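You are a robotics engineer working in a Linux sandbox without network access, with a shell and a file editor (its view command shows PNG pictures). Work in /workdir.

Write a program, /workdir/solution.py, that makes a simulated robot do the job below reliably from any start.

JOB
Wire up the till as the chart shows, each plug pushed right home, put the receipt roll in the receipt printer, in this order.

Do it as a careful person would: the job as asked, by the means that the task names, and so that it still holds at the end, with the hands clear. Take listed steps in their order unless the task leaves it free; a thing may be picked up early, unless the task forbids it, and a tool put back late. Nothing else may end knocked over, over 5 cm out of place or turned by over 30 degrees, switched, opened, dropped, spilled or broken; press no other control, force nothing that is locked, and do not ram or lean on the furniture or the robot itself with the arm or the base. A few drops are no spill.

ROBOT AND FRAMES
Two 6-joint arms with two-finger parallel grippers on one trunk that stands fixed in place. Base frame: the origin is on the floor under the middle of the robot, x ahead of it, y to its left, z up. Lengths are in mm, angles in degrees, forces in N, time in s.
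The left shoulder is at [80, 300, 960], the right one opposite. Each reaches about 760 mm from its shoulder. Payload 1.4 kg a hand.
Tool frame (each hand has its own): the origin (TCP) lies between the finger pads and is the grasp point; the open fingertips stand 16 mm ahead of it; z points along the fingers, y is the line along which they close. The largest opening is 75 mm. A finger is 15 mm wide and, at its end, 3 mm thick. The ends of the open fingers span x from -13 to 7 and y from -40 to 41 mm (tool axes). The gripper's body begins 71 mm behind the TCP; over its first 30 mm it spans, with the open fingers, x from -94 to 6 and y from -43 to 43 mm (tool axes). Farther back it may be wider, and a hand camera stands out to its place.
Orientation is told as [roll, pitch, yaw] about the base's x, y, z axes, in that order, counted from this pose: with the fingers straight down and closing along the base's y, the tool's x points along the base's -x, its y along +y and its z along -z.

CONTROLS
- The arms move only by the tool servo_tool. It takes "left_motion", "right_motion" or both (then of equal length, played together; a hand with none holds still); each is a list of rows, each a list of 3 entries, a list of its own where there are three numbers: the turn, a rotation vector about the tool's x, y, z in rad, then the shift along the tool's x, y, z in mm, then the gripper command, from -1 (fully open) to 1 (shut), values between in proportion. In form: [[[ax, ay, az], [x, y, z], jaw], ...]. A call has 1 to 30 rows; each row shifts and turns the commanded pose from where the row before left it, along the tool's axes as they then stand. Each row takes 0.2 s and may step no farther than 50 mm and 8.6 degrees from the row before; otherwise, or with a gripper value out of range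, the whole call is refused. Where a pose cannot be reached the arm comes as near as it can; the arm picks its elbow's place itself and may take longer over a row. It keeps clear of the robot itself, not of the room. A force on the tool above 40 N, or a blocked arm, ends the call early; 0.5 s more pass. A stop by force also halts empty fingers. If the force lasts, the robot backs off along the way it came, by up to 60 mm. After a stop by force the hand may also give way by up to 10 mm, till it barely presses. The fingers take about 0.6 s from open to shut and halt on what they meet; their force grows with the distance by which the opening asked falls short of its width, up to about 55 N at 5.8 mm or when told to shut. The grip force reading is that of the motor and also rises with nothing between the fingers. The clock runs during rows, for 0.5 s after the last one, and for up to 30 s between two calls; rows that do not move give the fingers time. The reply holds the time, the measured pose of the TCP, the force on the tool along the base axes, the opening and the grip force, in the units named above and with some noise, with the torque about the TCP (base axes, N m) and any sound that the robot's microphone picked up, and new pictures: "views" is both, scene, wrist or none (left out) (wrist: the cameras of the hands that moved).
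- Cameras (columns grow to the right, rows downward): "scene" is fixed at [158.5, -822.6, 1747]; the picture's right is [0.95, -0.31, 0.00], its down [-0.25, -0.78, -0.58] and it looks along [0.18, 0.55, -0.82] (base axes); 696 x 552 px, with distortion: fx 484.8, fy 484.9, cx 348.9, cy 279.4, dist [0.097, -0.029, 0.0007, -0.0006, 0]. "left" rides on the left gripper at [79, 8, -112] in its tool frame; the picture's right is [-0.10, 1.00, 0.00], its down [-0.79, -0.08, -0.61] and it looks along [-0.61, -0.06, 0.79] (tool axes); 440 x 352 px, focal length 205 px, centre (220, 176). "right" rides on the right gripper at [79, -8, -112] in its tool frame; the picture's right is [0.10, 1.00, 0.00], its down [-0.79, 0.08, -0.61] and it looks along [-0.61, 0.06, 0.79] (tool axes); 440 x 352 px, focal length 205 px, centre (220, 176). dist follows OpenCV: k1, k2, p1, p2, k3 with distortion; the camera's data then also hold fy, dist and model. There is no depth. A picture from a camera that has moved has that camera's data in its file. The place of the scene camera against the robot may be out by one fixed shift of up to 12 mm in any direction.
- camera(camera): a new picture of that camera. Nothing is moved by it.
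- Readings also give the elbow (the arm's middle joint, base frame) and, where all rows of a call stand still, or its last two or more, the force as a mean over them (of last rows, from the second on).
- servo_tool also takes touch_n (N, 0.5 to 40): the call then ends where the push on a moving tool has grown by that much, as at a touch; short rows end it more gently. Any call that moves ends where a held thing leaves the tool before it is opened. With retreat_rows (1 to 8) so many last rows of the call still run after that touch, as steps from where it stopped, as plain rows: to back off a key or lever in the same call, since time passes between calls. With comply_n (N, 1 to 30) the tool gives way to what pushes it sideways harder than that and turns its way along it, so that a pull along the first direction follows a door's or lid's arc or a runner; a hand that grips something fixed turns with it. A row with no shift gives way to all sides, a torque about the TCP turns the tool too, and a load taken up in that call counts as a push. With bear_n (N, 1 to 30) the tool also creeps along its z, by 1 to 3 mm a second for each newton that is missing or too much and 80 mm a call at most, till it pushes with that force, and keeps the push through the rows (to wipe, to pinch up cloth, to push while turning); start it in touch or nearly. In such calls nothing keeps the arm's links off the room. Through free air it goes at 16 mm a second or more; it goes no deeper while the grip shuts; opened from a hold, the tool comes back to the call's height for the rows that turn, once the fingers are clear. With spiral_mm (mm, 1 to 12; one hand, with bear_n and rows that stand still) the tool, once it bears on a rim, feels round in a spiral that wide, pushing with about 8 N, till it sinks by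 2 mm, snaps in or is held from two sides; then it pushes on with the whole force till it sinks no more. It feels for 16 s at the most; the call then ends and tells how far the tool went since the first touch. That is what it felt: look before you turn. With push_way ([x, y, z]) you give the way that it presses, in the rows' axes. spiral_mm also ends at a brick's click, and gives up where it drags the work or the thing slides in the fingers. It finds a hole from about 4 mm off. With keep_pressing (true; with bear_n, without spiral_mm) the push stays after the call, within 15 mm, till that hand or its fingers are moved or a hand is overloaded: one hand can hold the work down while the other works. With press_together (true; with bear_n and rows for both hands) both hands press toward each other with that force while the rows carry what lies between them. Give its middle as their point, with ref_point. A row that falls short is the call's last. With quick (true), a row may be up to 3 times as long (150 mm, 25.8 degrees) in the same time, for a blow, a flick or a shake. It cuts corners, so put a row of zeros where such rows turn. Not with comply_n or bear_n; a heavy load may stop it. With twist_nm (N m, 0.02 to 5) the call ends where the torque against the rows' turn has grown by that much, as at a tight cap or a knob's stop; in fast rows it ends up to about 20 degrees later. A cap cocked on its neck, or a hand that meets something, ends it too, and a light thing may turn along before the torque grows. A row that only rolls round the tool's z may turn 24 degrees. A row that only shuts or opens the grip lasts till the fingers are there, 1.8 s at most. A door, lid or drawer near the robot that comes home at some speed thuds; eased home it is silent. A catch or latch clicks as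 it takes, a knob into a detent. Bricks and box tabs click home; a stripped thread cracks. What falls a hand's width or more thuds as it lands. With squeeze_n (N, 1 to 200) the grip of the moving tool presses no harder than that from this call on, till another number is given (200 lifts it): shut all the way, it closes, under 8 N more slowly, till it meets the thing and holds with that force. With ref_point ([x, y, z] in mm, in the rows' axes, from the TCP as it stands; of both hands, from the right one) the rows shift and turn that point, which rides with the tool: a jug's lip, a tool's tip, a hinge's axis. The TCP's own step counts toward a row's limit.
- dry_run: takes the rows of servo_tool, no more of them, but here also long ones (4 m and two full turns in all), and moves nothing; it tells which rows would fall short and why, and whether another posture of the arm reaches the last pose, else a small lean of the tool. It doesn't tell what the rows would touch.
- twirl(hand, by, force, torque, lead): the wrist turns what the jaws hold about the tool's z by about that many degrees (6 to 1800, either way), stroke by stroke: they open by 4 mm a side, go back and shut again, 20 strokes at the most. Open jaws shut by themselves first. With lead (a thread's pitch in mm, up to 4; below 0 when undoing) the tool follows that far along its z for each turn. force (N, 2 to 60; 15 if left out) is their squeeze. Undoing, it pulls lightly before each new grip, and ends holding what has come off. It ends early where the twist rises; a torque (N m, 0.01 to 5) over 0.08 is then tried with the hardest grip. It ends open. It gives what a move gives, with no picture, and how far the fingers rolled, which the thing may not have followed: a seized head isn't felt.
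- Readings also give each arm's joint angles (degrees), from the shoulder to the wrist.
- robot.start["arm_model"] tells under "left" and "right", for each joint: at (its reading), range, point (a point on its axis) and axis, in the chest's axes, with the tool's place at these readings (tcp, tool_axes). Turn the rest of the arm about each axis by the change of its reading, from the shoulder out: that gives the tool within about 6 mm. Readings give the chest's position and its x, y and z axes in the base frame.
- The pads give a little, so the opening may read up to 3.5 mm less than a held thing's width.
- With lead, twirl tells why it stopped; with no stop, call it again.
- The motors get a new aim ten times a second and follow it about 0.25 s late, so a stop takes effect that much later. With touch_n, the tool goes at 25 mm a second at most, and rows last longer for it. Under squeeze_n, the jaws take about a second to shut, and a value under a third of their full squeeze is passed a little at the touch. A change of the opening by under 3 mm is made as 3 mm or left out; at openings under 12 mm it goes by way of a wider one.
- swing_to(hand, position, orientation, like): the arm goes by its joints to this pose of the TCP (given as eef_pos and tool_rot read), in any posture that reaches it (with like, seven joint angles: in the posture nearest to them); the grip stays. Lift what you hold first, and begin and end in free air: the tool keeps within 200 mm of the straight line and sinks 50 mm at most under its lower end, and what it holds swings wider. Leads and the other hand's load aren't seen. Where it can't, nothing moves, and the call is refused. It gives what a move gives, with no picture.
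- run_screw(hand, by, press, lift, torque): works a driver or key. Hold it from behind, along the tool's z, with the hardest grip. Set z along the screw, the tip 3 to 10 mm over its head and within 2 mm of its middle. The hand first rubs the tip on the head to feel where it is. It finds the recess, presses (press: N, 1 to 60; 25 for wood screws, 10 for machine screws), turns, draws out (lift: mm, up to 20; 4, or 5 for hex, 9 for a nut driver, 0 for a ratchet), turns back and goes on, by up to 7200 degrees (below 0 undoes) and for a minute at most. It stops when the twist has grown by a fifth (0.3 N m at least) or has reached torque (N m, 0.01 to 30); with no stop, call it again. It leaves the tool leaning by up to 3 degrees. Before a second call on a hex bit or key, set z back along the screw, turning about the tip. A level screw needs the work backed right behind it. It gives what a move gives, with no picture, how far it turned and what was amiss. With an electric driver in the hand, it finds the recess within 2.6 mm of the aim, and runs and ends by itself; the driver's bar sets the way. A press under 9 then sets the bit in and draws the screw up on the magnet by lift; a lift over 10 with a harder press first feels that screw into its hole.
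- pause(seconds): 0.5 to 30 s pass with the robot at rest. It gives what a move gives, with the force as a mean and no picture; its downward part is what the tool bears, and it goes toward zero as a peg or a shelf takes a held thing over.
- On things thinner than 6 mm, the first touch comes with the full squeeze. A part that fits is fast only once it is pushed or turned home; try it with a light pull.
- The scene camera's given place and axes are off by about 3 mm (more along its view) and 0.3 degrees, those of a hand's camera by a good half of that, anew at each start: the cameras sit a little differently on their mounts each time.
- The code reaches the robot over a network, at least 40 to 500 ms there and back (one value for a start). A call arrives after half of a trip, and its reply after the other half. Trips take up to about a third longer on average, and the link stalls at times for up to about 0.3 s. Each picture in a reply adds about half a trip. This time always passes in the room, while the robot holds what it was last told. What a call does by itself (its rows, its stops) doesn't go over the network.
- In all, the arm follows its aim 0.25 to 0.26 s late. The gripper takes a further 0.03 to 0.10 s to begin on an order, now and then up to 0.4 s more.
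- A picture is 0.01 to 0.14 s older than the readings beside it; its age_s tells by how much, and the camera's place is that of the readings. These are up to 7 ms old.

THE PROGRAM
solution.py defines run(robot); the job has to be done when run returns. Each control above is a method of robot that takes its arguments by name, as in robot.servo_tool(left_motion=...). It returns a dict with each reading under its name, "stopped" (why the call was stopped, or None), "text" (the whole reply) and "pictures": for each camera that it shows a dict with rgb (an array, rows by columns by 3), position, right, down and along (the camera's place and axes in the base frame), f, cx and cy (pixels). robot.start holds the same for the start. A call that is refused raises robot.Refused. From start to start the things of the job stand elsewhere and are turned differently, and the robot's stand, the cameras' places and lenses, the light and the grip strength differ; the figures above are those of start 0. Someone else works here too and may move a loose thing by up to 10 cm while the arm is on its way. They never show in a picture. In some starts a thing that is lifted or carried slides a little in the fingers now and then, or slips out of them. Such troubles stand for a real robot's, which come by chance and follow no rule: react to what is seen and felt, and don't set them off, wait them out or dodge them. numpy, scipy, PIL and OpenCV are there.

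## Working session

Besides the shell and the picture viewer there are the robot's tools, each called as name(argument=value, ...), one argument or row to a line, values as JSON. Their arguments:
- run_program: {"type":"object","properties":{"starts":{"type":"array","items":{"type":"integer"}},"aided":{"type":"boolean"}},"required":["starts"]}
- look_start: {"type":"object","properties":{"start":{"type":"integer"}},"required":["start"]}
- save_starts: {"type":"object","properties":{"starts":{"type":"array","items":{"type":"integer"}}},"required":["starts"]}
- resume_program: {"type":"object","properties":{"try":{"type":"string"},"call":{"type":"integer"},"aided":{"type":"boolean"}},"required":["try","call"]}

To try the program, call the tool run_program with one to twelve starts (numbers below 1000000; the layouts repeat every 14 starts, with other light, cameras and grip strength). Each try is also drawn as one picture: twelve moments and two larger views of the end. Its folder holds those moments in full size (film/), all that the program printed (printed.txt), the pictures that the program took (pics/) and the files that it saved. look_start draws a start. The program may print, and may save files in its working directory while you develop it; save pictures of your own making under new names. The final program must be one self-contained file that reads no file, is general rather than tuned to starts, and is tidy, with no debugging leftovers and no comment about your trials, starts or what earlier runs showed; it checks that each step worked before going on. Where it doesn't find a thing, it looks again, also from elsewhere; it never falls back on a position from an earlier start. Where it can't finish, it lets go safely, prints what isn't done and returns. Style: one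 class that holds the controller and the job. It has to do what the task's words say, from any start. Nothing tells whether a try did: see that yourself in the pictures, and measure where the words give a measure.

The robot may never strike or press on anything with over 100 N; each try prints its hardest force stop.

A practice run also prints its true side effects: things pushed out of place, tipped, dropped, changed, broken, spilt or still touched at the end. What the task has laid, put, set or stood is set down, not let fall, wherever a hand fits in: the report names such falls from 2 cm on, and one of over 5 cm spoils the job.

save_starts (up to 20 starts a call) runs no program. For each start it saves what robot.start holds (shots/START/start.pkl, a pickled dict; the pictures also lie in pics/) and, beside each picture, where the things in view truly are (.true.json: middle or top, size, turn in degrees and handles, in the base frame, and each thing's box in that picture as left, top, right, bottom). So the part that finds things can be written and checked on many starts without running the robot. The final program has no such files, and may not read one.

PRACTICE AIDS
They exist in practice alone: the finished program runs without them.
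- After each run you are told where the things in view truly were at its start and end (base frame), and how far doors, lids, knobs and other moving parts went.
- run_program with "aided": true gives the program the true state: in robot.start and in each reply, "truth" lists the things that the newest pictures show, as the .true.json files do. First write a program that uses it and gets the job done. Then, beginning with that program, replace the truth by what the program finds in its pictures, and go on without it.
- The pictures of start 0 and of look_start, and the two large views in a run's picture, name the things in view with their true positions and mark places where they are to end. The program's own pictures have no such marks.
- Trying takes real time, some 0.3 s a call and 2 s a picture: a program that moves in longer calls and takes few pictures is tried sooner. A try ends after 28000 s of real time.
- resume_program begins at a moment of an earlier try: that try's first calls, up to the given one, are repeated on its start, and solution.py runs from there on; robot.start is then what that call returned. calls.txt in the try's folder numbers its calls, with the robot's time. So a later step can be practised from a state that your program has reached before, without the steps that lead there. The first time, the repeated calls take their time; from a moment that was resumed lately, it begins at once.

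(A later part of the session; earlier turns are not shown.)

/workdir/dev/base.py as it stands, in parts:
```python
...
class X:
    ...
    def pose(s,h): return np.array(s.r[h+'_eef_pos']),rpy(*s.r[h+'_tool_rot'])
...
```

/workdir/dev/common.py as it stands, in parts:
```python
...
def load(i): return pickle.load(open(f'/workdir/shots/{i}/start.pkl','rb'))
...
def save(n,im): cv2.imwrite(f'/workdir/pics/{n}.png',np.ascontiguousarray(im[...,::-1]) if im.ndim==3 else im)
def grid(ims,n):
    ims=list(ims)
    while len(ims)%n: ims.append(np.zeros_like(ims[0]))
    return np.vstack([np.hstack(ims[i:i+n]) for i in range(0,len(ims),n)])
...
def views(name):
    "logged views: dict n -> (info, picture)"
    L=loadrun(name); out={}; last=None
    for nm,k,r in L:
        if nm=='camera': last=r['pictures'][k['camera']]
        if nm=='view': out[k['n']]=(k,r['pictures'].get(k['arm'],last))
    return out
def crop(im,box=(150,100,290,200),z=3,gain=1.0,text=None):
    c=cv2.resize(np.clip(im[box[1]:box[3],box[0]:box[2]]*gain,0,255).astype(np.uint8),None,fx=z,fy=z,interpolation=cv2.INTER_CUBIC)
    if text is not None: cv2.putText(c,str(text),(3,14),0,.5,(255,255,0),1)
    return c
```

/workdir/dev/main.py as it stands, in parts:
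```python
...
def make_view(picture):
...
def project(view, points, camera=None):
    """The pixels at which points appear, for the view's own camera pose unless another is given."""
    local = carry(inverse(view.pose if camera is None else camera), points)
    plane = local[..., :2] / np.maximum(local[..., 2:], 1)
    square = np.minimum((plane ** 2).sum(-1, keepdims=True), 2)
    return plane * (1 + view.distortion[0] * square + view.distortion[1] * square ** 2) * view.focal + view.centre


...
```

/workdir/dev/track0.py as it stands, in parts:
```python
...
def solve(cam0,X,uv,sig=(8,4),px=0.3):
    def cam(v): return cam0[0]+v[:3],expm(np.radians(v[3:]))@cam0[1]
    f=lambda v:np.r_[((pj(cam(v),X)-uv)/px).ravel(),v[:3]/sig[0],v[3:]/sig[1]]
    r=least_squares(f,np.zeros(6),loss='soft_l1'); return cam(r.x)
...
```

```bash
cd /workdir/runs/010_start8 && cut -c1-200 dbg.txt | sed -n '9,120p' | sed 's/  */ /g'
```

```text
 19 look left marks 0 hand [-141.9 290.5 150.4 -0.1 0.1 0.5] corr [ 0.1 0. 0.1 -0. -0. 0. ]
 19 [(np.float64(0.96), 'yellow', array([-111.2, 311.9, 6.7, -0.2, 0. , 85.5]))]
 20 clear 70.3895632865773
 21 True
 22 look left marks 0 hand [-115.6 307.9 55.1 1. -46.6 84.7] corr [-0.1 0. 0. 0. 0. 0. ]
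 22 plug 0.93 [-109.2 307.6 7.1 -0.3 -0.5 85.3]
 26 [ 3.01 -0.7 0.57 -0.07 -0.76 0.49] [-112.6 303.8 26.9 1.1 -47. 84. ] F [-1.3, 0.0, -2.4] w 38.4
 27 look left marks 0 hand [-112.5 303.7 26.9 1.1 -47. 84. ] corr [ 0.1 -0.1 0. 0. 0. 0. ]
 27 plug 0.96 [-109.5 305.8 7.8 -0.1 -1. 84.8]
 29 [ 2.07 -1.43 -1.28 -0.28 -0.69 0.13] [-112. 302.8 17.5 1.1 -47.2 83.9] F [-5.2, 2.6, 3.8] w 38.2
 30 [-111.1 302.6 17.5 0.7 -47.3 84.2] F [-2.6, 2.2, 4.1] w 15.2
 30 prior [ 3.3 0. -9.7 0. 0.3 0. ]
 31 look left marks 0 hand [-111.1 302.6 17.5 0.7 -47.3 84.2] corr [0. 0. 0. 0. 0. 0.] held 0.93 [ 2.8 1.4 -10.1 0.1 -1. 0.6]
 33 look left marks 0 hand [-110.6 303.1 76.5 0.3 -47.2 84.4] corr [0. 0. 0. 0. 0. 0.] held 0.93 [ 3. 1.5 -10.2 0.1 -0.7 0.3]
 34 True
 35 look left marks 2 hand [-69. 128.6 44.9 -0.3 -46.3 0.2] corr [ 1.5 1.1 0.8 -0.1 -0.2 0.3] held 0.96 [ 2.4 1.4 -10.4 0.1 -1.4 0.6]
 38 look left marks 1 hand [-37.8 127.3 42.7 -0. -44.9 -0.8] corr [-0.3 -1.3 -0.5 -0.1 0.1 -0.2] held 0.93 [ 2.6 1.7 -10.4 0.1 -0.6 0.6]
 38 nose [-8.6 -1.1 -8.4 0.1 1.5 -0.2]
 43 look left marks 1 hand [-31.5 128.6 50.8 -0.1 -46.5 -0.6] corr [ 0.1 0.2 0.5 0. -0.1 -0.1] held 0.93 [ 2.9 1.6 -10.1 0.1 -1.1 0.4]
 53 OFF 0 0 False nose [-0.9 -1.5 1.3 0. -0.2 -0.3]
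 54 push 0.5 nose [-1. -0.7 0.6 0.1 -0.1 -0.2] F [-3.8, 2.8, 1.4] w 15.0 [-0.27 1.24 -1.02 -0.34 -0.02 -0.45]
 55 push 1.5 nose [-0.3 0.1 0.6 0.1 -0.2 -0.2] F [-5.8, 2.3, 2.6] w 15.0 [-0.24 1.09 -1.29 -1.1 0.35 -0.28]
 56 push 3 nose [ 0.6 0.9 0.8 0.2 -0.3 -0. ] F [-7.9, 3.0, 2.2] w 15.0 [-0.4 0.97 -1.71 -2.49 0.61 -0.31]
 57 push 4.5 nose [ 1.2 1.2 1.2 0.2 -0.4 -0. ] F [-7.0, 2.4, 2.7] w 15.0 [-0.59 0.94 -2.28 -3.76 0.99 -0.27]
 59 back [-0.2 -1.7 1.4 0.2 -0.3 -0.5]
 65 look left marks 1 hand [-30.6 128.7 50.7 -0.5 -46.3 -0.2] corr [-0.3 -0. -0.5 0. 0.1 -0. ] held 0.96 [ 2.8 1.6 -10.1 0. -1.2 0.5]
 74 OFF 0.8 0 True nose [-1.6 0.5 -0.2 -0. -0.1 -0. ]
 75 push 0.5 nose [-1.1 0.8 0.1 0.1 0.1 0. ] F [-3.7, 1.3, 0.9] w 15.0 [-0.38 0.58 -0.83 0.37 0.02 -0.6 ]
 76 push 1.5 nose [-0.7 0.8 0.4 0.1 0.1 0.1] F [-5.2, 1.7, 1.3] w 15.0 [-0.5 0.47 -0.95 -0.76 0.25 -0.67]
 77 push 3 nose [-0.2 1.1 0.7 0.1 0. 0. ] F [-6.4, 1.3, 1.3] w 15.0 [-0.64 0.39 -1.45 -2.02 0.76 -0.51]
 78 push 4.5 nose [ 0.1 1.6 1.1 0.1 -0.1 0.1] F [-7.4, 0.2, 1.1] w 15.0 [-0.82 0.34 -1.98 -3.35 1.09 -0.53]
 80 back [-2.4 -1.4 0.3 -0.2 -0.3 -0.4]
 83 look left marks 1 hand [-31.4 128.8 50.6 -0.2 -46. -0.6] corr [ 0.3 0.9 0.2 0. -0. 0.1] held 0.93 [ 2.7 1.6 -10.1 0.1 -1.1 0.5]
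 89 OFF -0.8 0 True nose [-1.6 -0.6 -0.2 0.1 0.2 0.1]
 90 push 0.5 nose [-0.4 0.5 0. 0. 0. 0.2] F [-4.2, 2.9, 4.1] w 15.0 [-0. 1.28 -1.12 -0.72 0.34 -0.2 ]
 91 push 1.5 nose [0.1 0.7 0.1 0.1 0. 0.4] F [-7.5, 3.3, 4.9] w 15.0 [-0.18 1.19 -1.32 -1.84 0.43 -0.33]
 92 push 3 nose [ 0.8 1.3 0.7 0. -0.1 0.4] F [-7.9, 4.1, 4.0] w 15.0 [-0.27 1.16 -1.83 -3.13 0.93 -0.26]
 93 push 4.5 nose [ 2.4 1.8 0.7 0.1 -0.3 0.5] F [-9.3, 3.5, 2.9] w 15.0 [-0.42 0.91 -2.2 -4.33 1.22 -0.16]
 95 back [ 0.3 -1.4 1.4 -0.1 -0.4 0.2]
 100 look left marks 1 hand [-30.7 127.8 49.6 -1. -47.8 0.8] corr [ 1.1 1.5 1.3 0. -0.2 0.2] held 0.96 [ 2.7 1.4 -10.1 0.1 -1.3 0.6]
 100 nose [-0.9 -0.6 0.5 -0.6 -2. 0.7]
 106 look left marks 1 hand [-36.2 128.7 47. 0.2 -44.6 -1.2] corr [-1.2 -1.7 -1.3 -0.1 0.2 -0.4] held 0.96 [ 2.9 1.3 -9.9 0.1 -1.2 0.6]
 112 OFF 0 0.8 True nose [-1.5 -0.2 1. -0.1 0. 0.1]
 113 push 0.5 nose [-1.2 -0.4 -0.2 0.2 0.2 -0.1] F [-6.5, 1.9, 2.5] w 15.0 [-0.48 1.01 -1.09 0.2 -0.51 -0.7 ]
 114 push 1.5 nose [-0.8 0. 0.1 0.3 0.2 -0.1] F [-6.2, 2.2, 2.3] w 15.0 [-0.56 0.92 -1.25 -0.88 -0.22 -0.53]
 115 push 3 nose [-0.1 0.4 0.4 0.1 0.1 -0.2] F [-6.9, 1.7, 2.4] w 15.0 [-0.61 0.82 -1.71 -2.11 0.38 -0.43]
 116 push 4.5 nose [ 1.1 0.7 0.7 0.1 0.2 -0.1] F [-9.1, 1.7, 0.4] w 15.0 [-0.72 0.67 -1.88 -3.88 0.84 -0.48]
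 118 back [-6.1 0.5 -2.2 0.2 0.4 -0.4]
 124 look left marks 1 hand [-30.6 129.1 50.4 -0.4 -46.1 -0.3] corr [ 0.5 -0.4 0.8 -0.1 -0.1 -0. ] held 0.96 [ 3. 1.3 -9.9 0.1 -1.2 0.6]
 134 OFF 0 -0.8 False nose [-1. -0.2 -0. -0.1 -0.2 0.1]
 135 push 0.5 nose [-0.6 0. 0.2 -0.1 -0.2 -0. ] F [-5.2, 1.7, 4.3] w 15.0 [-0.22 1.7 -0.4 0.65 -0.28 -0.28]
 136 push 1.5 nose [-0.1 0.3 0.4 -0. -0.3 0.1] F [-6.8, 1.0, 5.1] w 15.0 [-0.39 1.61 -0.65 -0.31 -0.22 -0.37]
 137 push 3 nose [ 0.4 0.8 0.9 -0. -0.4 0.1] F [-6.9, 1.8, 4.2] w 15.0 [-0.53 1.56 -1.16 -1.61 0.21 -0.29]
 138 push 4.5 nose [ 1.3 1.1 0.7 -0.1 -0.5 0.3] F [-8.2, 1.9, 4.4] w 15.0 [-0.69 1.34 -1.58 -2.87 0.57 -0.36]
 140 back [-0.6 -1.5 0.3 -0.3 -0.9 0.1]
 146 look left marks 1 hand [-29.9 129.1 50.5 -0.6 -46. -0.3] corr [-0.2 0.1 -0. 0. 0. -0. ] held 0.96 [ 3.1 1.3 -10. 0. -1.5 0.5]
 156 OFF 1.6 0 False nose [-2.6 1.9 -1.9 0.1 0.4 -0.1]
 157 push 0.5 nose [-3. 3.4 -3.4 0.2 0.6 0.1] F [-3.8, 1.0, 0.1] w 15.0 [-0.33 0.72 -0.48 0.26 0.82 -0.27]
 158 push 1.5 nose [-2.7 3.7 -3.4 0.2 0.5 0.1] F [-5.1, 2.0, 2.0] w 15.0 [-0.47 0.58 -0.75 -0.63 0.97 -0.26]
 159 push 3 nose [-2.1 4.1 -3. 0.2 0.5 0.1] F [-5.8, 1.0, 1.9] w 15.0 [-0.55 0.45 -1.03 -2.19 1.48 -0.17]
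 160 push 4.5 nose [-1.8 4.1 -2.6 0.2 0.4 0.2] F [-6.5, 0.2, 1.8] w 15.0 [-0.71 0.32 -1.43 -3.56 1.91 -0.17]
 162 back [-7. 1.4 -2.3 0. 0.1 -0.4]
 165 look left marks 1 hand [-36.2 130.2 43.8 -0.2 -45.9 -0.5] corr [ 0.7 1.4 0.3 0.1 -0.1 0.3] held 0.96 [ 3.1 1.3 -9.9 0.1 -1.5 0.6]
 165 nose [-6.3 1.5 -6. -0.1 -0.4 0. ]
 171 look left marks 1 hand [-33. 128.9 47.1 0.1 -45.3 -0.7] corr [-1. 0.1 -1.5 0. 0.2 -0.1] held 0.91 [ 2.9 1.4 -9.9 0.1 -1.5 0.6]
 181 OFF 0 -1.6 False nose [-1.8 0.7 -1.5 0. 0.1 0.2]
 182 push 0.5 nose [-1.3 0.8 -1.1 0.1 0.2 0.1] F [-4.1, 1.6, -2.0] w 15.0 [-0.23 -1.09 -1.31 -1.98 0.01 -0.22]
 183 push 1.5 nose [-0.6 1.2 -0.9 0.1 0.1 0.2] F [-4.8, 1.7, -2.9] w 15.0 [-0.29 -1.23 -1.51 -2.88 0.24 -0.21]
 184 push 3 nose [ 0. 1.9 1.3 0.3 -0.1 0.3] F [-3.4, 0.3, -3.5] w 15.0 [-0.51 -1.01 -1.94 -4.54 0.4 -0.18]
 185 push 4.5 nose [ 0.5 2.1 1.5 0.1 -0.1 0.3] F [-7.3, 1.7, -3.1] w 15.0 [-0.61 -1.05 -2.43 -5.89 1. -0.14]
 187 back [-1.9 -1.2 0.7 -0.2 -0.3 -0.1]
 191 look left marks 1 hand [-31.5 128.3 51.1 -0.1 -45.4 -0.6] corr [-0.1 -0.3 0. -0. 0. -0.2] held 0.93 [ 3.1 1.4 -9.9 0.1 -1.5 0.6]
 193 OFF 0 1.6 True nose [-1.5 -0.2 1.7 -0.2 0.1 -0.1]
 194 push 0.5 nose [-1.2 0.1 1.8 -0.1 0.1 0. ] F [-1.7, 1.5, -1.1] w 15.0 [-0.19 -1.15 -1.35 -1.85 0.4 -0.24]
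 195 push 1.5 nose [-0.6 0.3 1.9 -0.1 0.1 0.1] F [-2.1, 0.8, -1.2] w 15.0 [-0.28 -1.29 -1.43 -2.96 0.66 -0.29]
 196 push 3 nose [-0.2 0.8 2.1 -0.2 0.2 0.1] F [-3.2, 1.0, -2.2] w 15.0 [-0.36 -1.36 -1.8 -4.57 1.24 -0.3 ]
 197 push 4.5 nose [ 0.1 1.3 2.2 -0.3 0.2 0.1] F [-2.6, 1.2, -6.2] w 15.0 [-0.43 -1.42 -2.32 -5.91 1.85 -0.18]
 199 back [-3.6 -1.2 1.4 -0.6 -0.3 -0.3]
 205 look left marks 1 hand [-31.7 128.7 52.4 -0.4 -45.6 -0.4] corr [ 0.3 0.6 0.4 -0. -0.1 0.1] held 0.87 [ 3.1 1.2 -9.9 0. -1.2 0.5]
 208 OFF 0 0 True nose [-1.6 -0. 0.2 -0.1 0. 0. ]
 209 push 0.5 nose [-0.5 1.3 0.3 -0. -0.1 0.2] F [-5.7, 3.0, 2.8] w 15.0 [-0.17 1. -1.53 -0.59 0.17 -0.24]
 210 push 1.5 nose [-0.4 0.9 0.6 -0.1 -0.1 0.1] F [-4.7, 3.2, 1.6] w 15.0 [-0.33 1. -1.86 -1.55 0.53 -0.25]
 211 push 3 nose [ 0.3 1.6 0.9 -0.1 -0.2 0.2] F [-6.9, 3.6, 0.7] w 15.0 [-0.42 0.86 -2.24 -2.91 0.93 -0.2 ]
 212 push 4.5 nose [ 1.7 1.9 1.1 -0.1 -0.3 0.4] F [-10.2, 3.6, 1.4] w 15.0 [-0.59 0.65 -2.5 -4.37 1.2 -0.3 ]
 213 look left marks 1 hand [-28.4 128.9 50.7 -0.2 -46. -0.1] corr [-0.2 -1.6 -0.2 -0.1 0. -0.2] held 0.91 [ 2.8 1.5 -9.8 0.1 -1.2 0.6]
 214 push 6 nose [ 1.7 0.9 1.4 0. -0.3 0.4] F [-9.7, 3.1, 1.2] w 15.0 [-0.94 0.48 -2.75 -5.94 1.48 -0.29]
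 215 push 8 nose [ 5.4 1.4 1.8 -0.2 -0.8 0.6] F [-10.7, 2.9, 0.1] w 15.0 [-0.93 -0.09 -3.02 -7.15 2.06 -0.2 ]
 216 push 10 nose [ 7. 1.8 2. -0.2 -0.8 0.7] F [-15.6, 3.0, 0.6] w 15.0 [-1.34 -0.04 -3.87 -9.06 2.29 -0.4 ]
 217 push 12 nose [ 7.8 2.1 2.3 -0. -0.6 0.8] F [-17.3, 3.8, 1.9] w 15.0 [ -1.59 -0.12 -4.23 -11.51 2.78 -0.41]
 218 push 14 nose [ 8.8 2.3 2.6 -0. -0.7 0.8] F [-21.3, 3.0, 2.1] w 15.0 [ -1.8 -0.3 -4.73 -13.38 3.31 -0.32]
 219 push 16 nose [10. 2.6 2.9 -0. -0.8 0.9] F [-22.4, 3.2, 1.7] w 15.0 [ -2.01 -0.51 -5.19 -15.26 3.76 -0.32]
 220 !! ['heard: snap']
 220 push 18 nose [14.3 3. 3.5 -0.3 -1.2 1.1] F [-22.5, 2.9, 0.6] w 15.0 [ -2.01 -1.03 -5.35 -16.7 4.31 -0.26]
 223 look left marks 1 hand [-19.9 128.3 50.4 -0.6 -46.2 0.5] corr [ 0.4 0.4 0.5 0. -0.1 0. ] held 0.89 [ 2.9 1.3 -9.8 0.1 -1. 0.4]
 223 nose [ 9.9 -0.2 0.7 -0.3 -0.3 0.5]
 226 look left marks 3 hand [-23.4 129.6 105.5 -1.2 -47.9 1. ] corr [-0.2 1.5 -0.2 0.1 0. 0.2]
 228 look left marks 0 hand [-137. 300. 149.4 0.7 -0.9 0.3] corr [ 0.1 0. -0. -0. -0. -0. ]
 228 [(np.float64(0.6), 'white', array([-17.5, 301.3, 6.1, 0. , 0.1, 15.4])), (np.float64(0.9), 'white', array([-196.4, 366.1, 6.5, -0.2, 0. , 92. ]))]
 229 clear 114.61554393233808
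 230 True
 231 look left marks 0 hand [-192.3 361.9 62.7 -0.5 -46.9 92. ] corr [-0.1 -0. -0.1 0. 0. 0. ]
 231 plug 1.0 [-196.5 361.2 7.5 -0.2 -0.6 91.7]
 235 [-1.29 -0.39 -1.38 -0.02 0.57 -0.21] [-195. 357.1 29.7 -0.8 -47. 92.6] F [-1.7, 2.6, 3.3] w 35.0
 236 look left marks 0 hand [-195. 357.1 29.7 -0.8 -47. 92.7] corr [-0. -0. 0. 0. 0. 0.1]
 236 plug 0.98 [-197.4 364.4 6.3 0. -0.7 91.5]
 238 [-7.34 2.78 -1.99 0.13 0.75 0.69] [-189.9 357.1 17.1 -1.1 -46.8 91.6] F [-0.1, -5.2, 10.8] w 35.0
 239 [-195.9 357.9 16.8 0.9 -46.9 90. ] F [-1.8, -3.5, 9.6] w 12.0
 239 prior [ 6.6 0. -10.6 0. -0. 0. ]
 240 look left marks 0 hand [-195.9 357.9 16.7 0.9 -46.9 90. ] corr [-0. -0. -0.1 -0. 0. 0. ] held 0.95 [ 6.3 1.4 -10.6 0.1 -0.6 0.4]
 242 look left marks 0 hand [-193.4 360.7 78.6 -0.2 -46.8 91.4] corr [ 0. 0. 0.1 0. -0. -0. ] held 0.41 [ 6.1 1.4 -13.1 0.1 -0.7 0.2]
 243 True
 244 look left marks 0 hand [-60.2 226.9 40.6 -0.7 -47.1 0.5] corr [-0. -0. -0. -0. -0. -0.] held 0.91 [ 6.2 1.2 -10.6 0.2 -1.1 0.5]
```

```bash
cd /workdir/runs/010_start8 && cut -c1-200 dbg.txt | sed -n '121,400p' | sed 's/  */ /g' | grep -v -E 'push (0.5|1.5|3) |back' | sed -e 's/look .* marks/L/' -e 's/hand \[[^]]*\]//' -e 's/ w 1.*//'
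```

```text
 249 L 0  corr [-0. -0. 0.1 -0. 0. 0. ] held 0.91 [ 6.4 1.1 -10.5 0.1 -0.1 0.3]
 249 nose [-7.9 -1.3 -8.7 -0.1 1.3 -0.4]
 255 L 0  corr [ 0.1 -0. -0. -0. -0. -0. ] held 0.86 [ 6.2 1.1 -10.5 0.2 -0.9 0.3]
 260 OFF 0 0 True nose [-1.2 0.1 0.2 0. -0. 0. ]
 264 push 4.5 nose [ 2.4 -0. 2.4 -0.4 -0.5 -0. ] F [-7.5, -0.4, -0.8]
 272 L 0  corr [ 0. 0. -0. 0. -0.1 0. ] held 0.95 [ 6.2 1.2 -10.6 0.2 -0.9 0.4]
 282 OFF 0.8 0 False nose [-2.5 -0.1 -0.7 0.1 0.2 -0.1]
 286 push 4.5 nose [ 2.6 1.6 2.8 0. -0.6 0.1] F [-8.4, 0.6, 0.7]
 294 L 0  corr [-0.1 -0.1 0. 0. 0. 0. ] held 0.86 [ 6.3 1.2 -10.7 0.2 -0.7 0.4]
 303 OFF 0 -0.8 True nose [-1.4 -0.2 -0.6 -0.1 -0.2 0. ]
 307 push 4.5 nose [ 2.7 2.2 0.2 0.2 -0.6 0.4] F [-8.4, 1.8, 1.1]
 313 L 0  corr [-0.1 0. -0.1 0. -0. 0. ] held 0.84 [ 6.3 1.2 -10.6 0.2 -0.5 0.5]
 313 nose [-7.6 0.7 -7.4 0.1 0.3 0.1]
 319 L 0  corr [ 0.1 -0. 0.1 -0. 0. -0. ] held 0.95 [ 6.2 1.2 -10.6 0.2 -1. 0.4]
 326 OFF -1.6 0 True nose [-1.5 -2. 0.1 0. 0.1 -0.1]
 330 push 4.5 nose [ 2. -0.5 1.9 0.2 0.1 0.2] F [-8.4, 2.2, 3.7]
 338 L 0  corr [ 0. -0. -0.1 -0. -0. -0. ] held 0.82 [ 6.3 1.2 -10.6 0.2 -0.9 0.3]
 348 OFF 0 0 False nose [-3.6 -0.2 -1.5 0.1 0.3 -0. ]
 352 push 4.5 nose [ 2.4 0.7 1.7 0. -0.4 0.2] F [-8.9, 0.5, 2.6]
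 353 L 0  corr [-0.1 0.2 0. -0. -0. 0. ] held 0.86 [ 6.3 1.2 -10.7 0.2 -0.9 0.3]
 354 push 6 nose [ 3.1 1.7 2.4 -0.1 -0.5 0.2] F [-7.6, -0.3, 0.6]
 355 push 8 nose [ 3.5 2.1 2.7 0. -0.6 0.4] F [-10.3, 1.2, 0.7]
 356 push 10 nose [ 4.2 2.3 3. 0. -0.7 0.3] F [-12.9, 0.6, 0.6]
 357 push 12 nose [ 5.1 3.3 2.1 0. -0.9 0.4] F [-11.1, 0.5, 1.0]
 358 push 14 nose [ 6.7 3.2 2.8 0.1 -1.1 0.5] F [-13.7, 0.6, -0.8]
 359 !! ['stopped in row 4 (left hand): the arm was blocked; the commanded pose is now the measured one']
 359 push 16 nose [ 5.6 1.8 0.3 -0.1 -0.5 0.4] F [-0.9, -0.5, 0.7]
 362 L 0  corr [0. 0. 0. 0. 0. 0.] held 0.86 [ 6.3 1.1 -10.8 0.2 -0.9 0.2]
 362 nose [ 5.2 1.7 -0. -0. -0.5 0.3]
 365 L 1  corr [-0.7 -1.6 -0.2 -0.1 0.1 -0.2]
 367 L 2  corr [-0.3 -0.4 -0.5 -0. 0.1 0.1]
 367 [(np.float64(0.98), 'blue', array([-112. , -462. , 5.5, 0.1, 0. , -86.6]))]
 368 clear 66.21329681099085
 369 True
 370 L 0  corr [ 0. 0.1 -0.1 -0. -0. 0. ]
 370 plug 0.97 [-111.5 -459.1 7. 0.1 -0.7 -86.3]
 373 [ 0.59 0.89 0.09 -0.04 -0.1 0.07] [-112.4 -455.6 28.7 -0.1 -47. -86.3] F [-1.1, 0.9, -0.4] w 39.6
 374 L 0  corr [-0. -0.1 0. -0. 0. -0. ]
 374 plug 1.0 [-112.1 -461.1 7.7 0. -0.9 -86.5]
 376 [-0.14 -0.59 -0.31 0.05 0.04 -0.11] [-112.2 -456. 17.9 0.1 -47.1 -86.5] F [-1.5, 0.3, 4.0] w 39.4
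 377 [-112.6 -456.1 17.9 0.1 -47.1 -86.5] F [0.0, 1.0, 3.8]
 377 prior [ 5. 0. -10.2 0. 0.1 0. ]
 378 L 0  corr [0. 0. 0. 0. 0. 0.] held 0.60 [ 4.8 0.7 -10.5 -0. -1.1 -0.1]
 380 L 1  corr [ 0.1 1. -0.9 0.1 0.2 0.1] held 0.36 [ 4.7 0.6 -10.7 -0. -0.1 0.1]
 381 True
 382 L 3  corr [-0. -0. -0.3 0.2 0.1 -0.1] held 0.70 [ 4.2 0.4 -9.9 -0.1 -2.9 -0.2]
 387 L 2  corr [-0.7 -0.9 -0.7 -0. 0.1 -0.2] held 0.83 [ 4.2 0. -10.5 0. -1.1 -0.2]
 387 nose [-11. -1.7 -10.7 0.2 2.4 -0.4]
 393 L 1  corr [ 0. -0.5 0.3 -0. -0. -0.1] held 0.73 [ 4.3 0.2 -10.8 0.1 -0.3 -0.3]
 403 OFF 0 0 False nose [-2.1 0.6 -0.5 0.1 0.2 0. ]
 407 push 4.5 nose [0.9 1.6 1. 0.3 0.3 0.4] F [-12.5, 2.5, 2.3]
 415 L 1  corr [-0.2 0.3 0. 0. 0. 0. ] held 0.72 [ 4.4 0.3 -10.6 -0. -1.4 -0. ]
 424 OFF 0.8 0 True nose [-1.3 0.6 0.3 0. -0.1 -0. ]
 428 push 4.5 nose [ 0.6 1.2 1.4 -0.1 -0.4 -0. ] F [-7.3, 1.5, -0.4]
 436 L 1  corr [-0.4 0.7 -0.6 0. 0.1 0.1] held 0.67 [ 4.3 0. -10.5 0.1 -1.7 -0.1]
 437 OFF -0.8 0 True nose [-1.3 -0.9 0.3 0.1 -0.3 0. ]
 441 push 4.5 nose [ 1.7 1.2 1.1 0.4 -0. 0.4] F [-9.8, 2.9, 2.0]
 447 L 2  corr [-0.2 0.1 -0.5 0.1 0.1 -0. ] held 0.81 [ 4.2 -0.2 -10.6 0. -1.3 -0.2]
 447 nose [-8.9 0.4 -8.8 0.1 0.7 -0. ]
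 450 L 1  corr [ 0. -0.9 0. -0.1 -0. -0.1] held 0.72 [ 4.2 -0.1 -10.5 -0.1 -1.7 0. ]
 460 OFF 0 0.8 False nose [-1.3 1. 1.1 0.1 -0. 0.1]
 464 push 4.5 nose [ 1.1 0.7 1. 0.1 0.4 -0.1] F [-7.8, 1.7, 1.9]
 472 L 1  corr [ 0.3 0.2 0.5 0. -0.1 0. ] held 0.71 [ 4.4 0.2 -10.6 0. -1.9 -0.3]
 482 OFF 0 -0.8 False nose [-1.2 -0. -0.3 0.1 -0.1 -0. ]
 486 push 4.5 nose [1.8 1.2 1. 0.1 0.2 0.3] F [-9.6, 1.3, 1.8]
 494 L 1  corr [-0.2 -0.5 -0.2 -0. 0. -0.1] held 0.87 [ 4.5 0.2 -10.8 0.1 -1.5 0.1]
 503 OFF 1.6 0 True nose [-1.6 2. -0. 0.1 0. 0.1]
 507 push 4.5 nose [0.5 2.5 1.2 0.2 0. 0.3] F [-11.5, 1.8, 1.3]
 513 L 2  corr [ 0.3 0.8 0.1 0. -0. 0.1] held 0.76 [ 4.3 0.3 -10.6 -0. -1.9 -0.2]
 513 nose [-8. 1.1 -6.2 -0.1 -0. -0.1]
 516 L 1  corr [-0.4 -0.3 -0.4 -0. 0.1 -0.1] held 0.78 [ 3.9 0.2 -10.1 -0.1 -2.9 -0.2]
 526 OFF 0 -1.6 False nose [-1.2 -0.4 -0.7 -0. -0.1 0. ]
 530 push 4.5 nose [ 1.9 0.4 1. 0. -0.3 0.2] F [-11.4, 2.3, 5.5]
 538 L 2  corr [-0.3 -0.3 -0.2 0.1 0. -0.1] held 0.76 [ 4.2 0.3 -10.5 -0. -2.6 -0.2]
 548 OFF 0 1.6 False nose [-1.4 0.4 1.7 0.1 -0.1 0.1]
 552 push 4.5 nose [ 0.7 1.9 1. 0.1 -0.3 0.4] F [-9.6, 0.0, 1.6]
 557 L 1  corr [ 0.3 0.2 0.4 0. -0.1 0. ] held 0.78 [ 4.4 0.4 -10.8 0.1 -1.9 -0. ]
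 558 OFF 0 0 True nose [-1.5 0. 0. 0. 0.1 0.2]
 562 push 4.5 nose [ 1.5 1.5 0.7 -0. -0.1 0.4] F [-10.9, 2.7, 1.3]
 563 L 1  corr [-0.3 -0.8 -0.6 -0. 0. -0.1] held 0.71 [ 4.2 0.5 -10.6 -0. -2.4 -0.3]
 564 push 6 nose [ 1.3 0.6 0.9 -0.1 -0.7 0.2] F [-9.0, 1.2, 1.1]
 565 push 8 nose [ 2. 1.1 1.3 -0.2 -0.8 0.3] F [-12.4, 1.7, 0.4]
 566 push 10 nose [ 3. 0.9 1.7 -0.2 -0.9 0.4] F [-11.9, 1.6, -0.1]
 567 push 12 nose [ 3.9 0.9 2. -0.2 -1. 0.4] F [-16.6, 2.1, 1.0]
 568 push 14 nose [ 5.7 0.7 2.3 -0.3 -1.2 0.4] F [-17.2, 2.8, 1.5]
 569 push 16 nose [ 7.2 0.8 2.7 -0.3 -1.3 0.5] F [-21.4, 3.3, 1.1]
 570 push 18 nose [ 7.8 1.1 3.2 -0.3 -1.4 0.6] F [-22.2, 2.0, 0.5]
 572 !! ['heard: snap']
 572 pulse 22 nose [ 8.8 0.8 1. -0.4 -1.1 0.5] F [-6.3, -0.2, -0.3]
 575 L 1  corr [ 0.1 0.8 0.1 0. -0. 0.1] held 0.71 [ 4.1 -0. -10.6 -0. -2.4 -0.2]
 575 nose [ 7. -1.4 0.5 -0.3 -0.8 0.3]
 578 L 2  corr [ 0.8 1.8 -0.2 0. -0.1 0.3]
```

```bash
cd /workdir/dev && OMP_NUM_THREADS=1 python -c "
from common import *; from main import *
V=views('010_start8'); print(list(V))
def draw(n,c,z=6,w=75,h=60):
    k,p=V[n]; v=make_view(p); v.pose=k['pose']; u=project(v,np.array(c,float)).astype(int); x0=np.clip(u[0]-w,0,440-2*w); y0=np.clip(u[1]-h,0,352-2*h)
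    im=(255*(p['rgb']/255.)**.55).astype(np.uint8)
    im=crop(im,(x0,y0,x0+2*w,y0+2*h),z,1,n)
    for (lo,hi) in [((15,84,70),(90,176,70))]:
        P=np.array([(lo[0],lo[1],70),(hi[0],lo[1],70),(hi[0],hi[1],70),(lo[0],hi[1],70)],float)
        for q in project(v,P): cv2.circle(im,tuple(((q-[x0,y0]+.5)*z).astype(int)),3,(255,0,0),-1)
    return im
save('a',grid([draw(12,(50,130,50)),draw(18,(50,130,50)),draw(226,(50,130,50)),draw(18,(-45,325,20))],2))
"
```

```text
[3, 5, 7, 9, 12, 14, 16, 18, 19, 22, 27, 31, 33, 35, 38, 43, 65, 83, 100, 106, 124, 146, 165, 171, 191, 205, 213, 223, 226, 228, 231, 236, 240, 242, 244, 249, 255, 272, 294, 313, 319, 338, 353, 362, 365, 367, 370, 374, 378, 380, 382, 387, 393, 415, 436, 447, 450, 472, 494, 513, 516, 538, 557, 563, 575, 578]
```

View /workdir/pics/a.png

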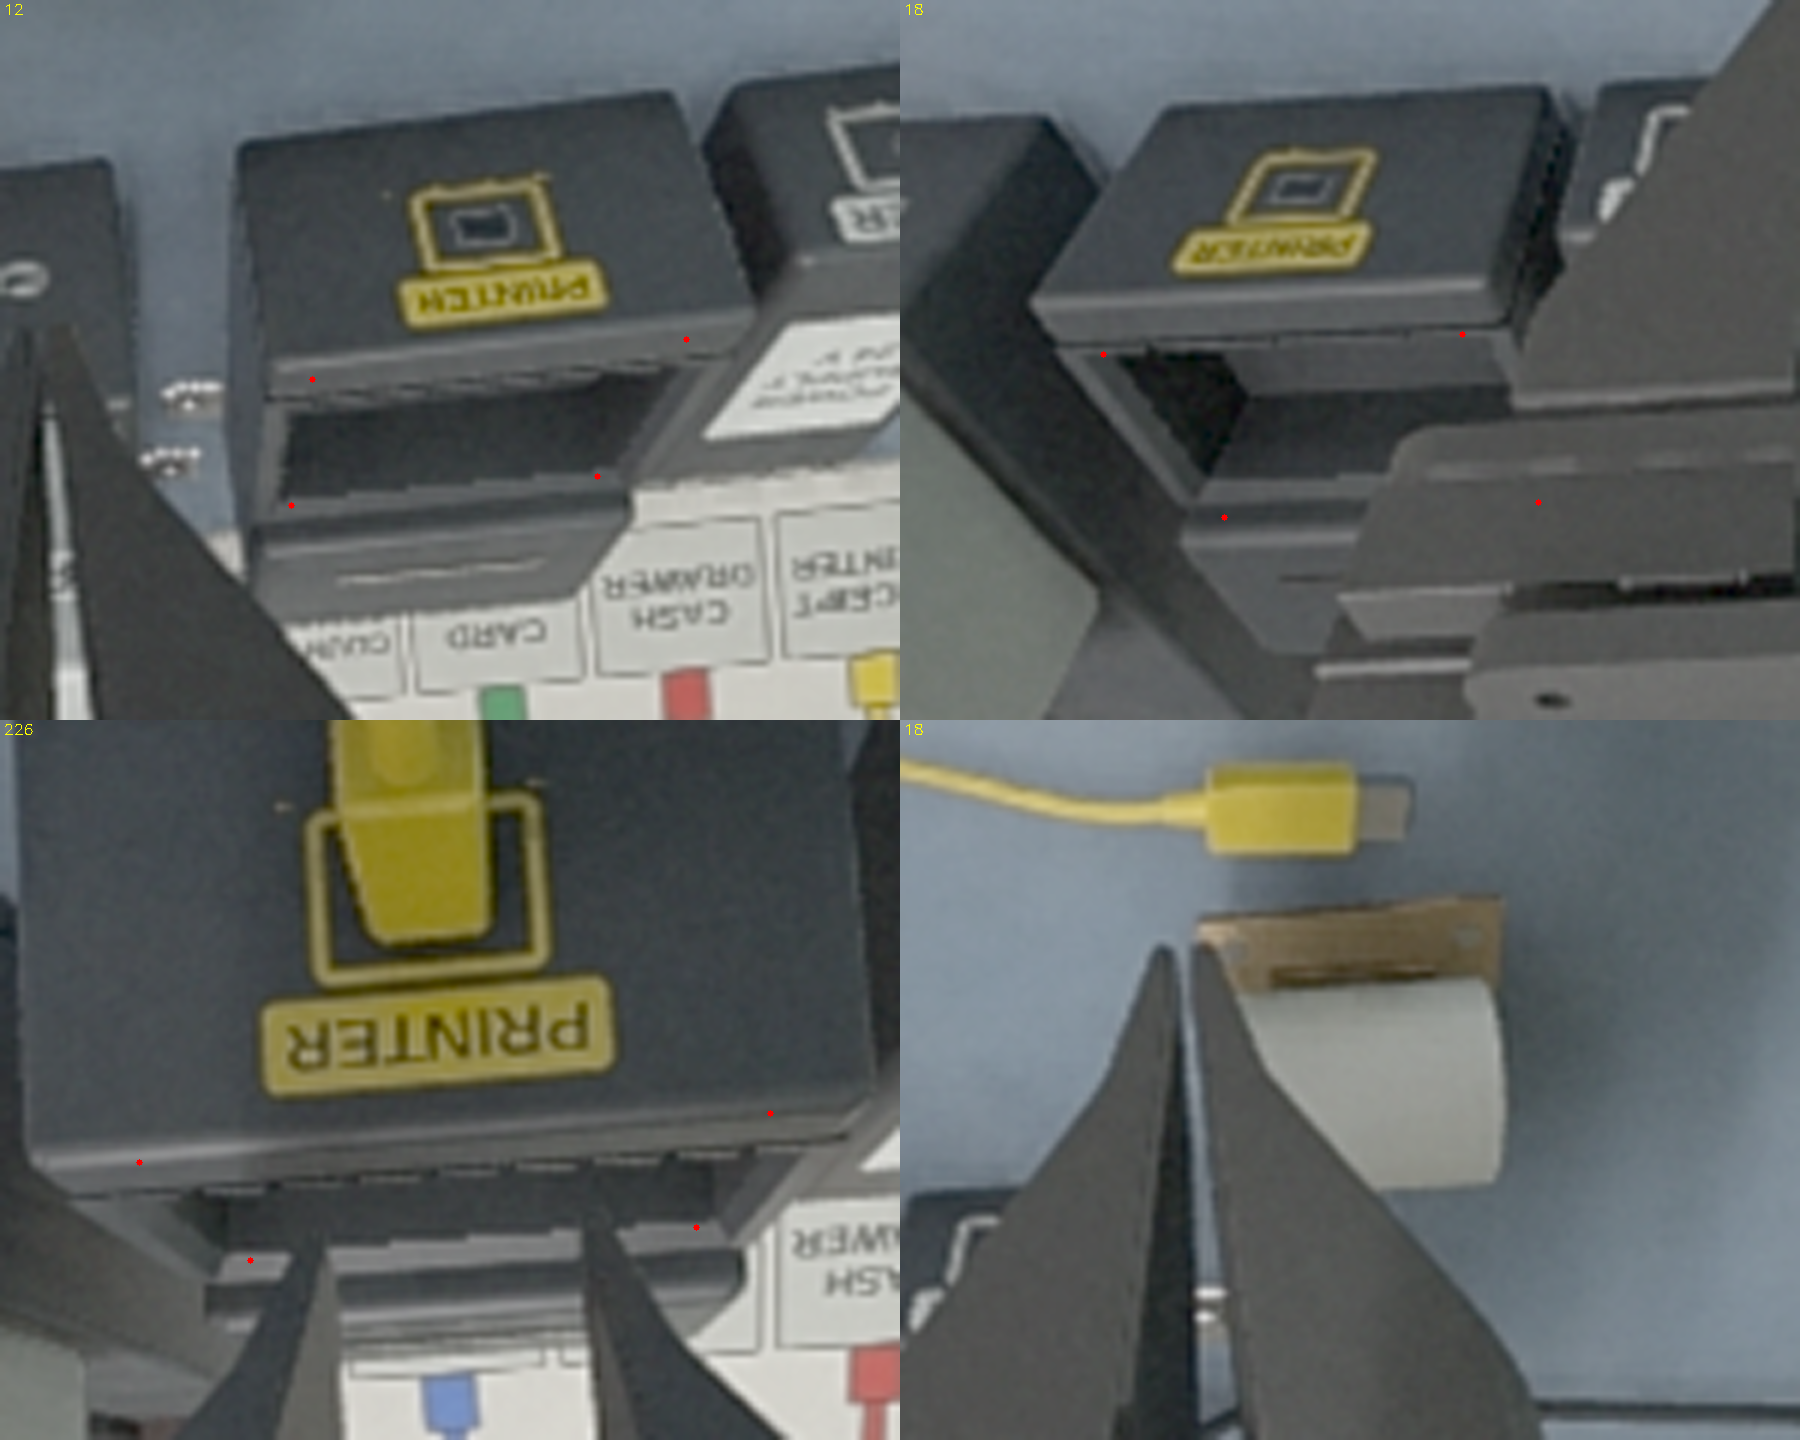

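```bash
cd /workdir/dev && OMP_NUM_THREADS=1 python -c "
from common import *; from main import *
V=views('010_start8')
def ray(n,px,z=6,w=75,h=60):
    k,p=V[n]; v=make_view(p); v.pose=k['pose']; u=project(v,np.array((50,130,50.))).astype(int); x0=np.clip(u[0]-w,0,440-2*w); y0=np.clip(u[1]-h,0,352-2*h)
    q=np.array(px)/z-.5+[x0,y0]; d=v.pose[:3,:3]@np.r_[(q-v.centre)/v.focal,1]; return v.pose[:3,3],d/np.linalg.norm(d)
def tri(**k):
    A=0;b=0
    for n,px in k.items():
        o,d=ray(int(n[1:]),px); M=np.eye(3)-np.outer(d,d); A=A+M; b=b+M@o
    return np.linalg.solve(A,b).round(1)
print('front top front',tri(v12=(268,365),v18=(133,297),v226=(30,440)),tri(v12=(752,305),v18=(585,278),v226=(868,378)))
print('front top back',tri(v12=(272,402),v18=(155,345),v226=(70,478)),tri(v12=(738,340),v18=(605,320),v226=(850,412)))
print('bay rear',tri(v12=(280,500),v18=(305,482),v226=(235,532)),tri(v12=(622,465),v226=(715,492)))
print('cover',tri(v12=(252,548),v18=(283,545),v226=(205,600)),tri(v12=(630,512),v226=(745,565)))
o,d=ray(18,(350,397)); print([o+d*(y-o[1])/d[1] for y in (80,84,88)])
"; python - <<'E'
import json
for t in json.load(open('/workdir/shots/8/pics/000_scene.true.json'))['things']:
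    if 'roll' in t['name'] or 'plug' not in t['name'] and 'lead' not in t['name']: print(t)
E
```

```text
front top front [-2.5 73.4 71.7] [ -2.2 185.4  71.7]
front top back [10.9 74.2 74.5] [ 11.6 186.9  72.6]
bay rear [79.4 81.5 69.5] [ 82.4 179.7  69.7]
cover [93.8 72.2 79.4] [ 95.6 185.2  80.9]
[array([82.16, 80.  , 34.49]), array([76.58, 84.  , 38.69]), array([71.01, 88.  , 42.89])]
{'name': 'receipt roll', 'centre': [450.0, 325.0, 769.0], 'size': [47.0, 47.0, 57.0], 'yaw': 0.0, 'tilt': 90, 'foot_top_z': [745.0, 792.0]}
```

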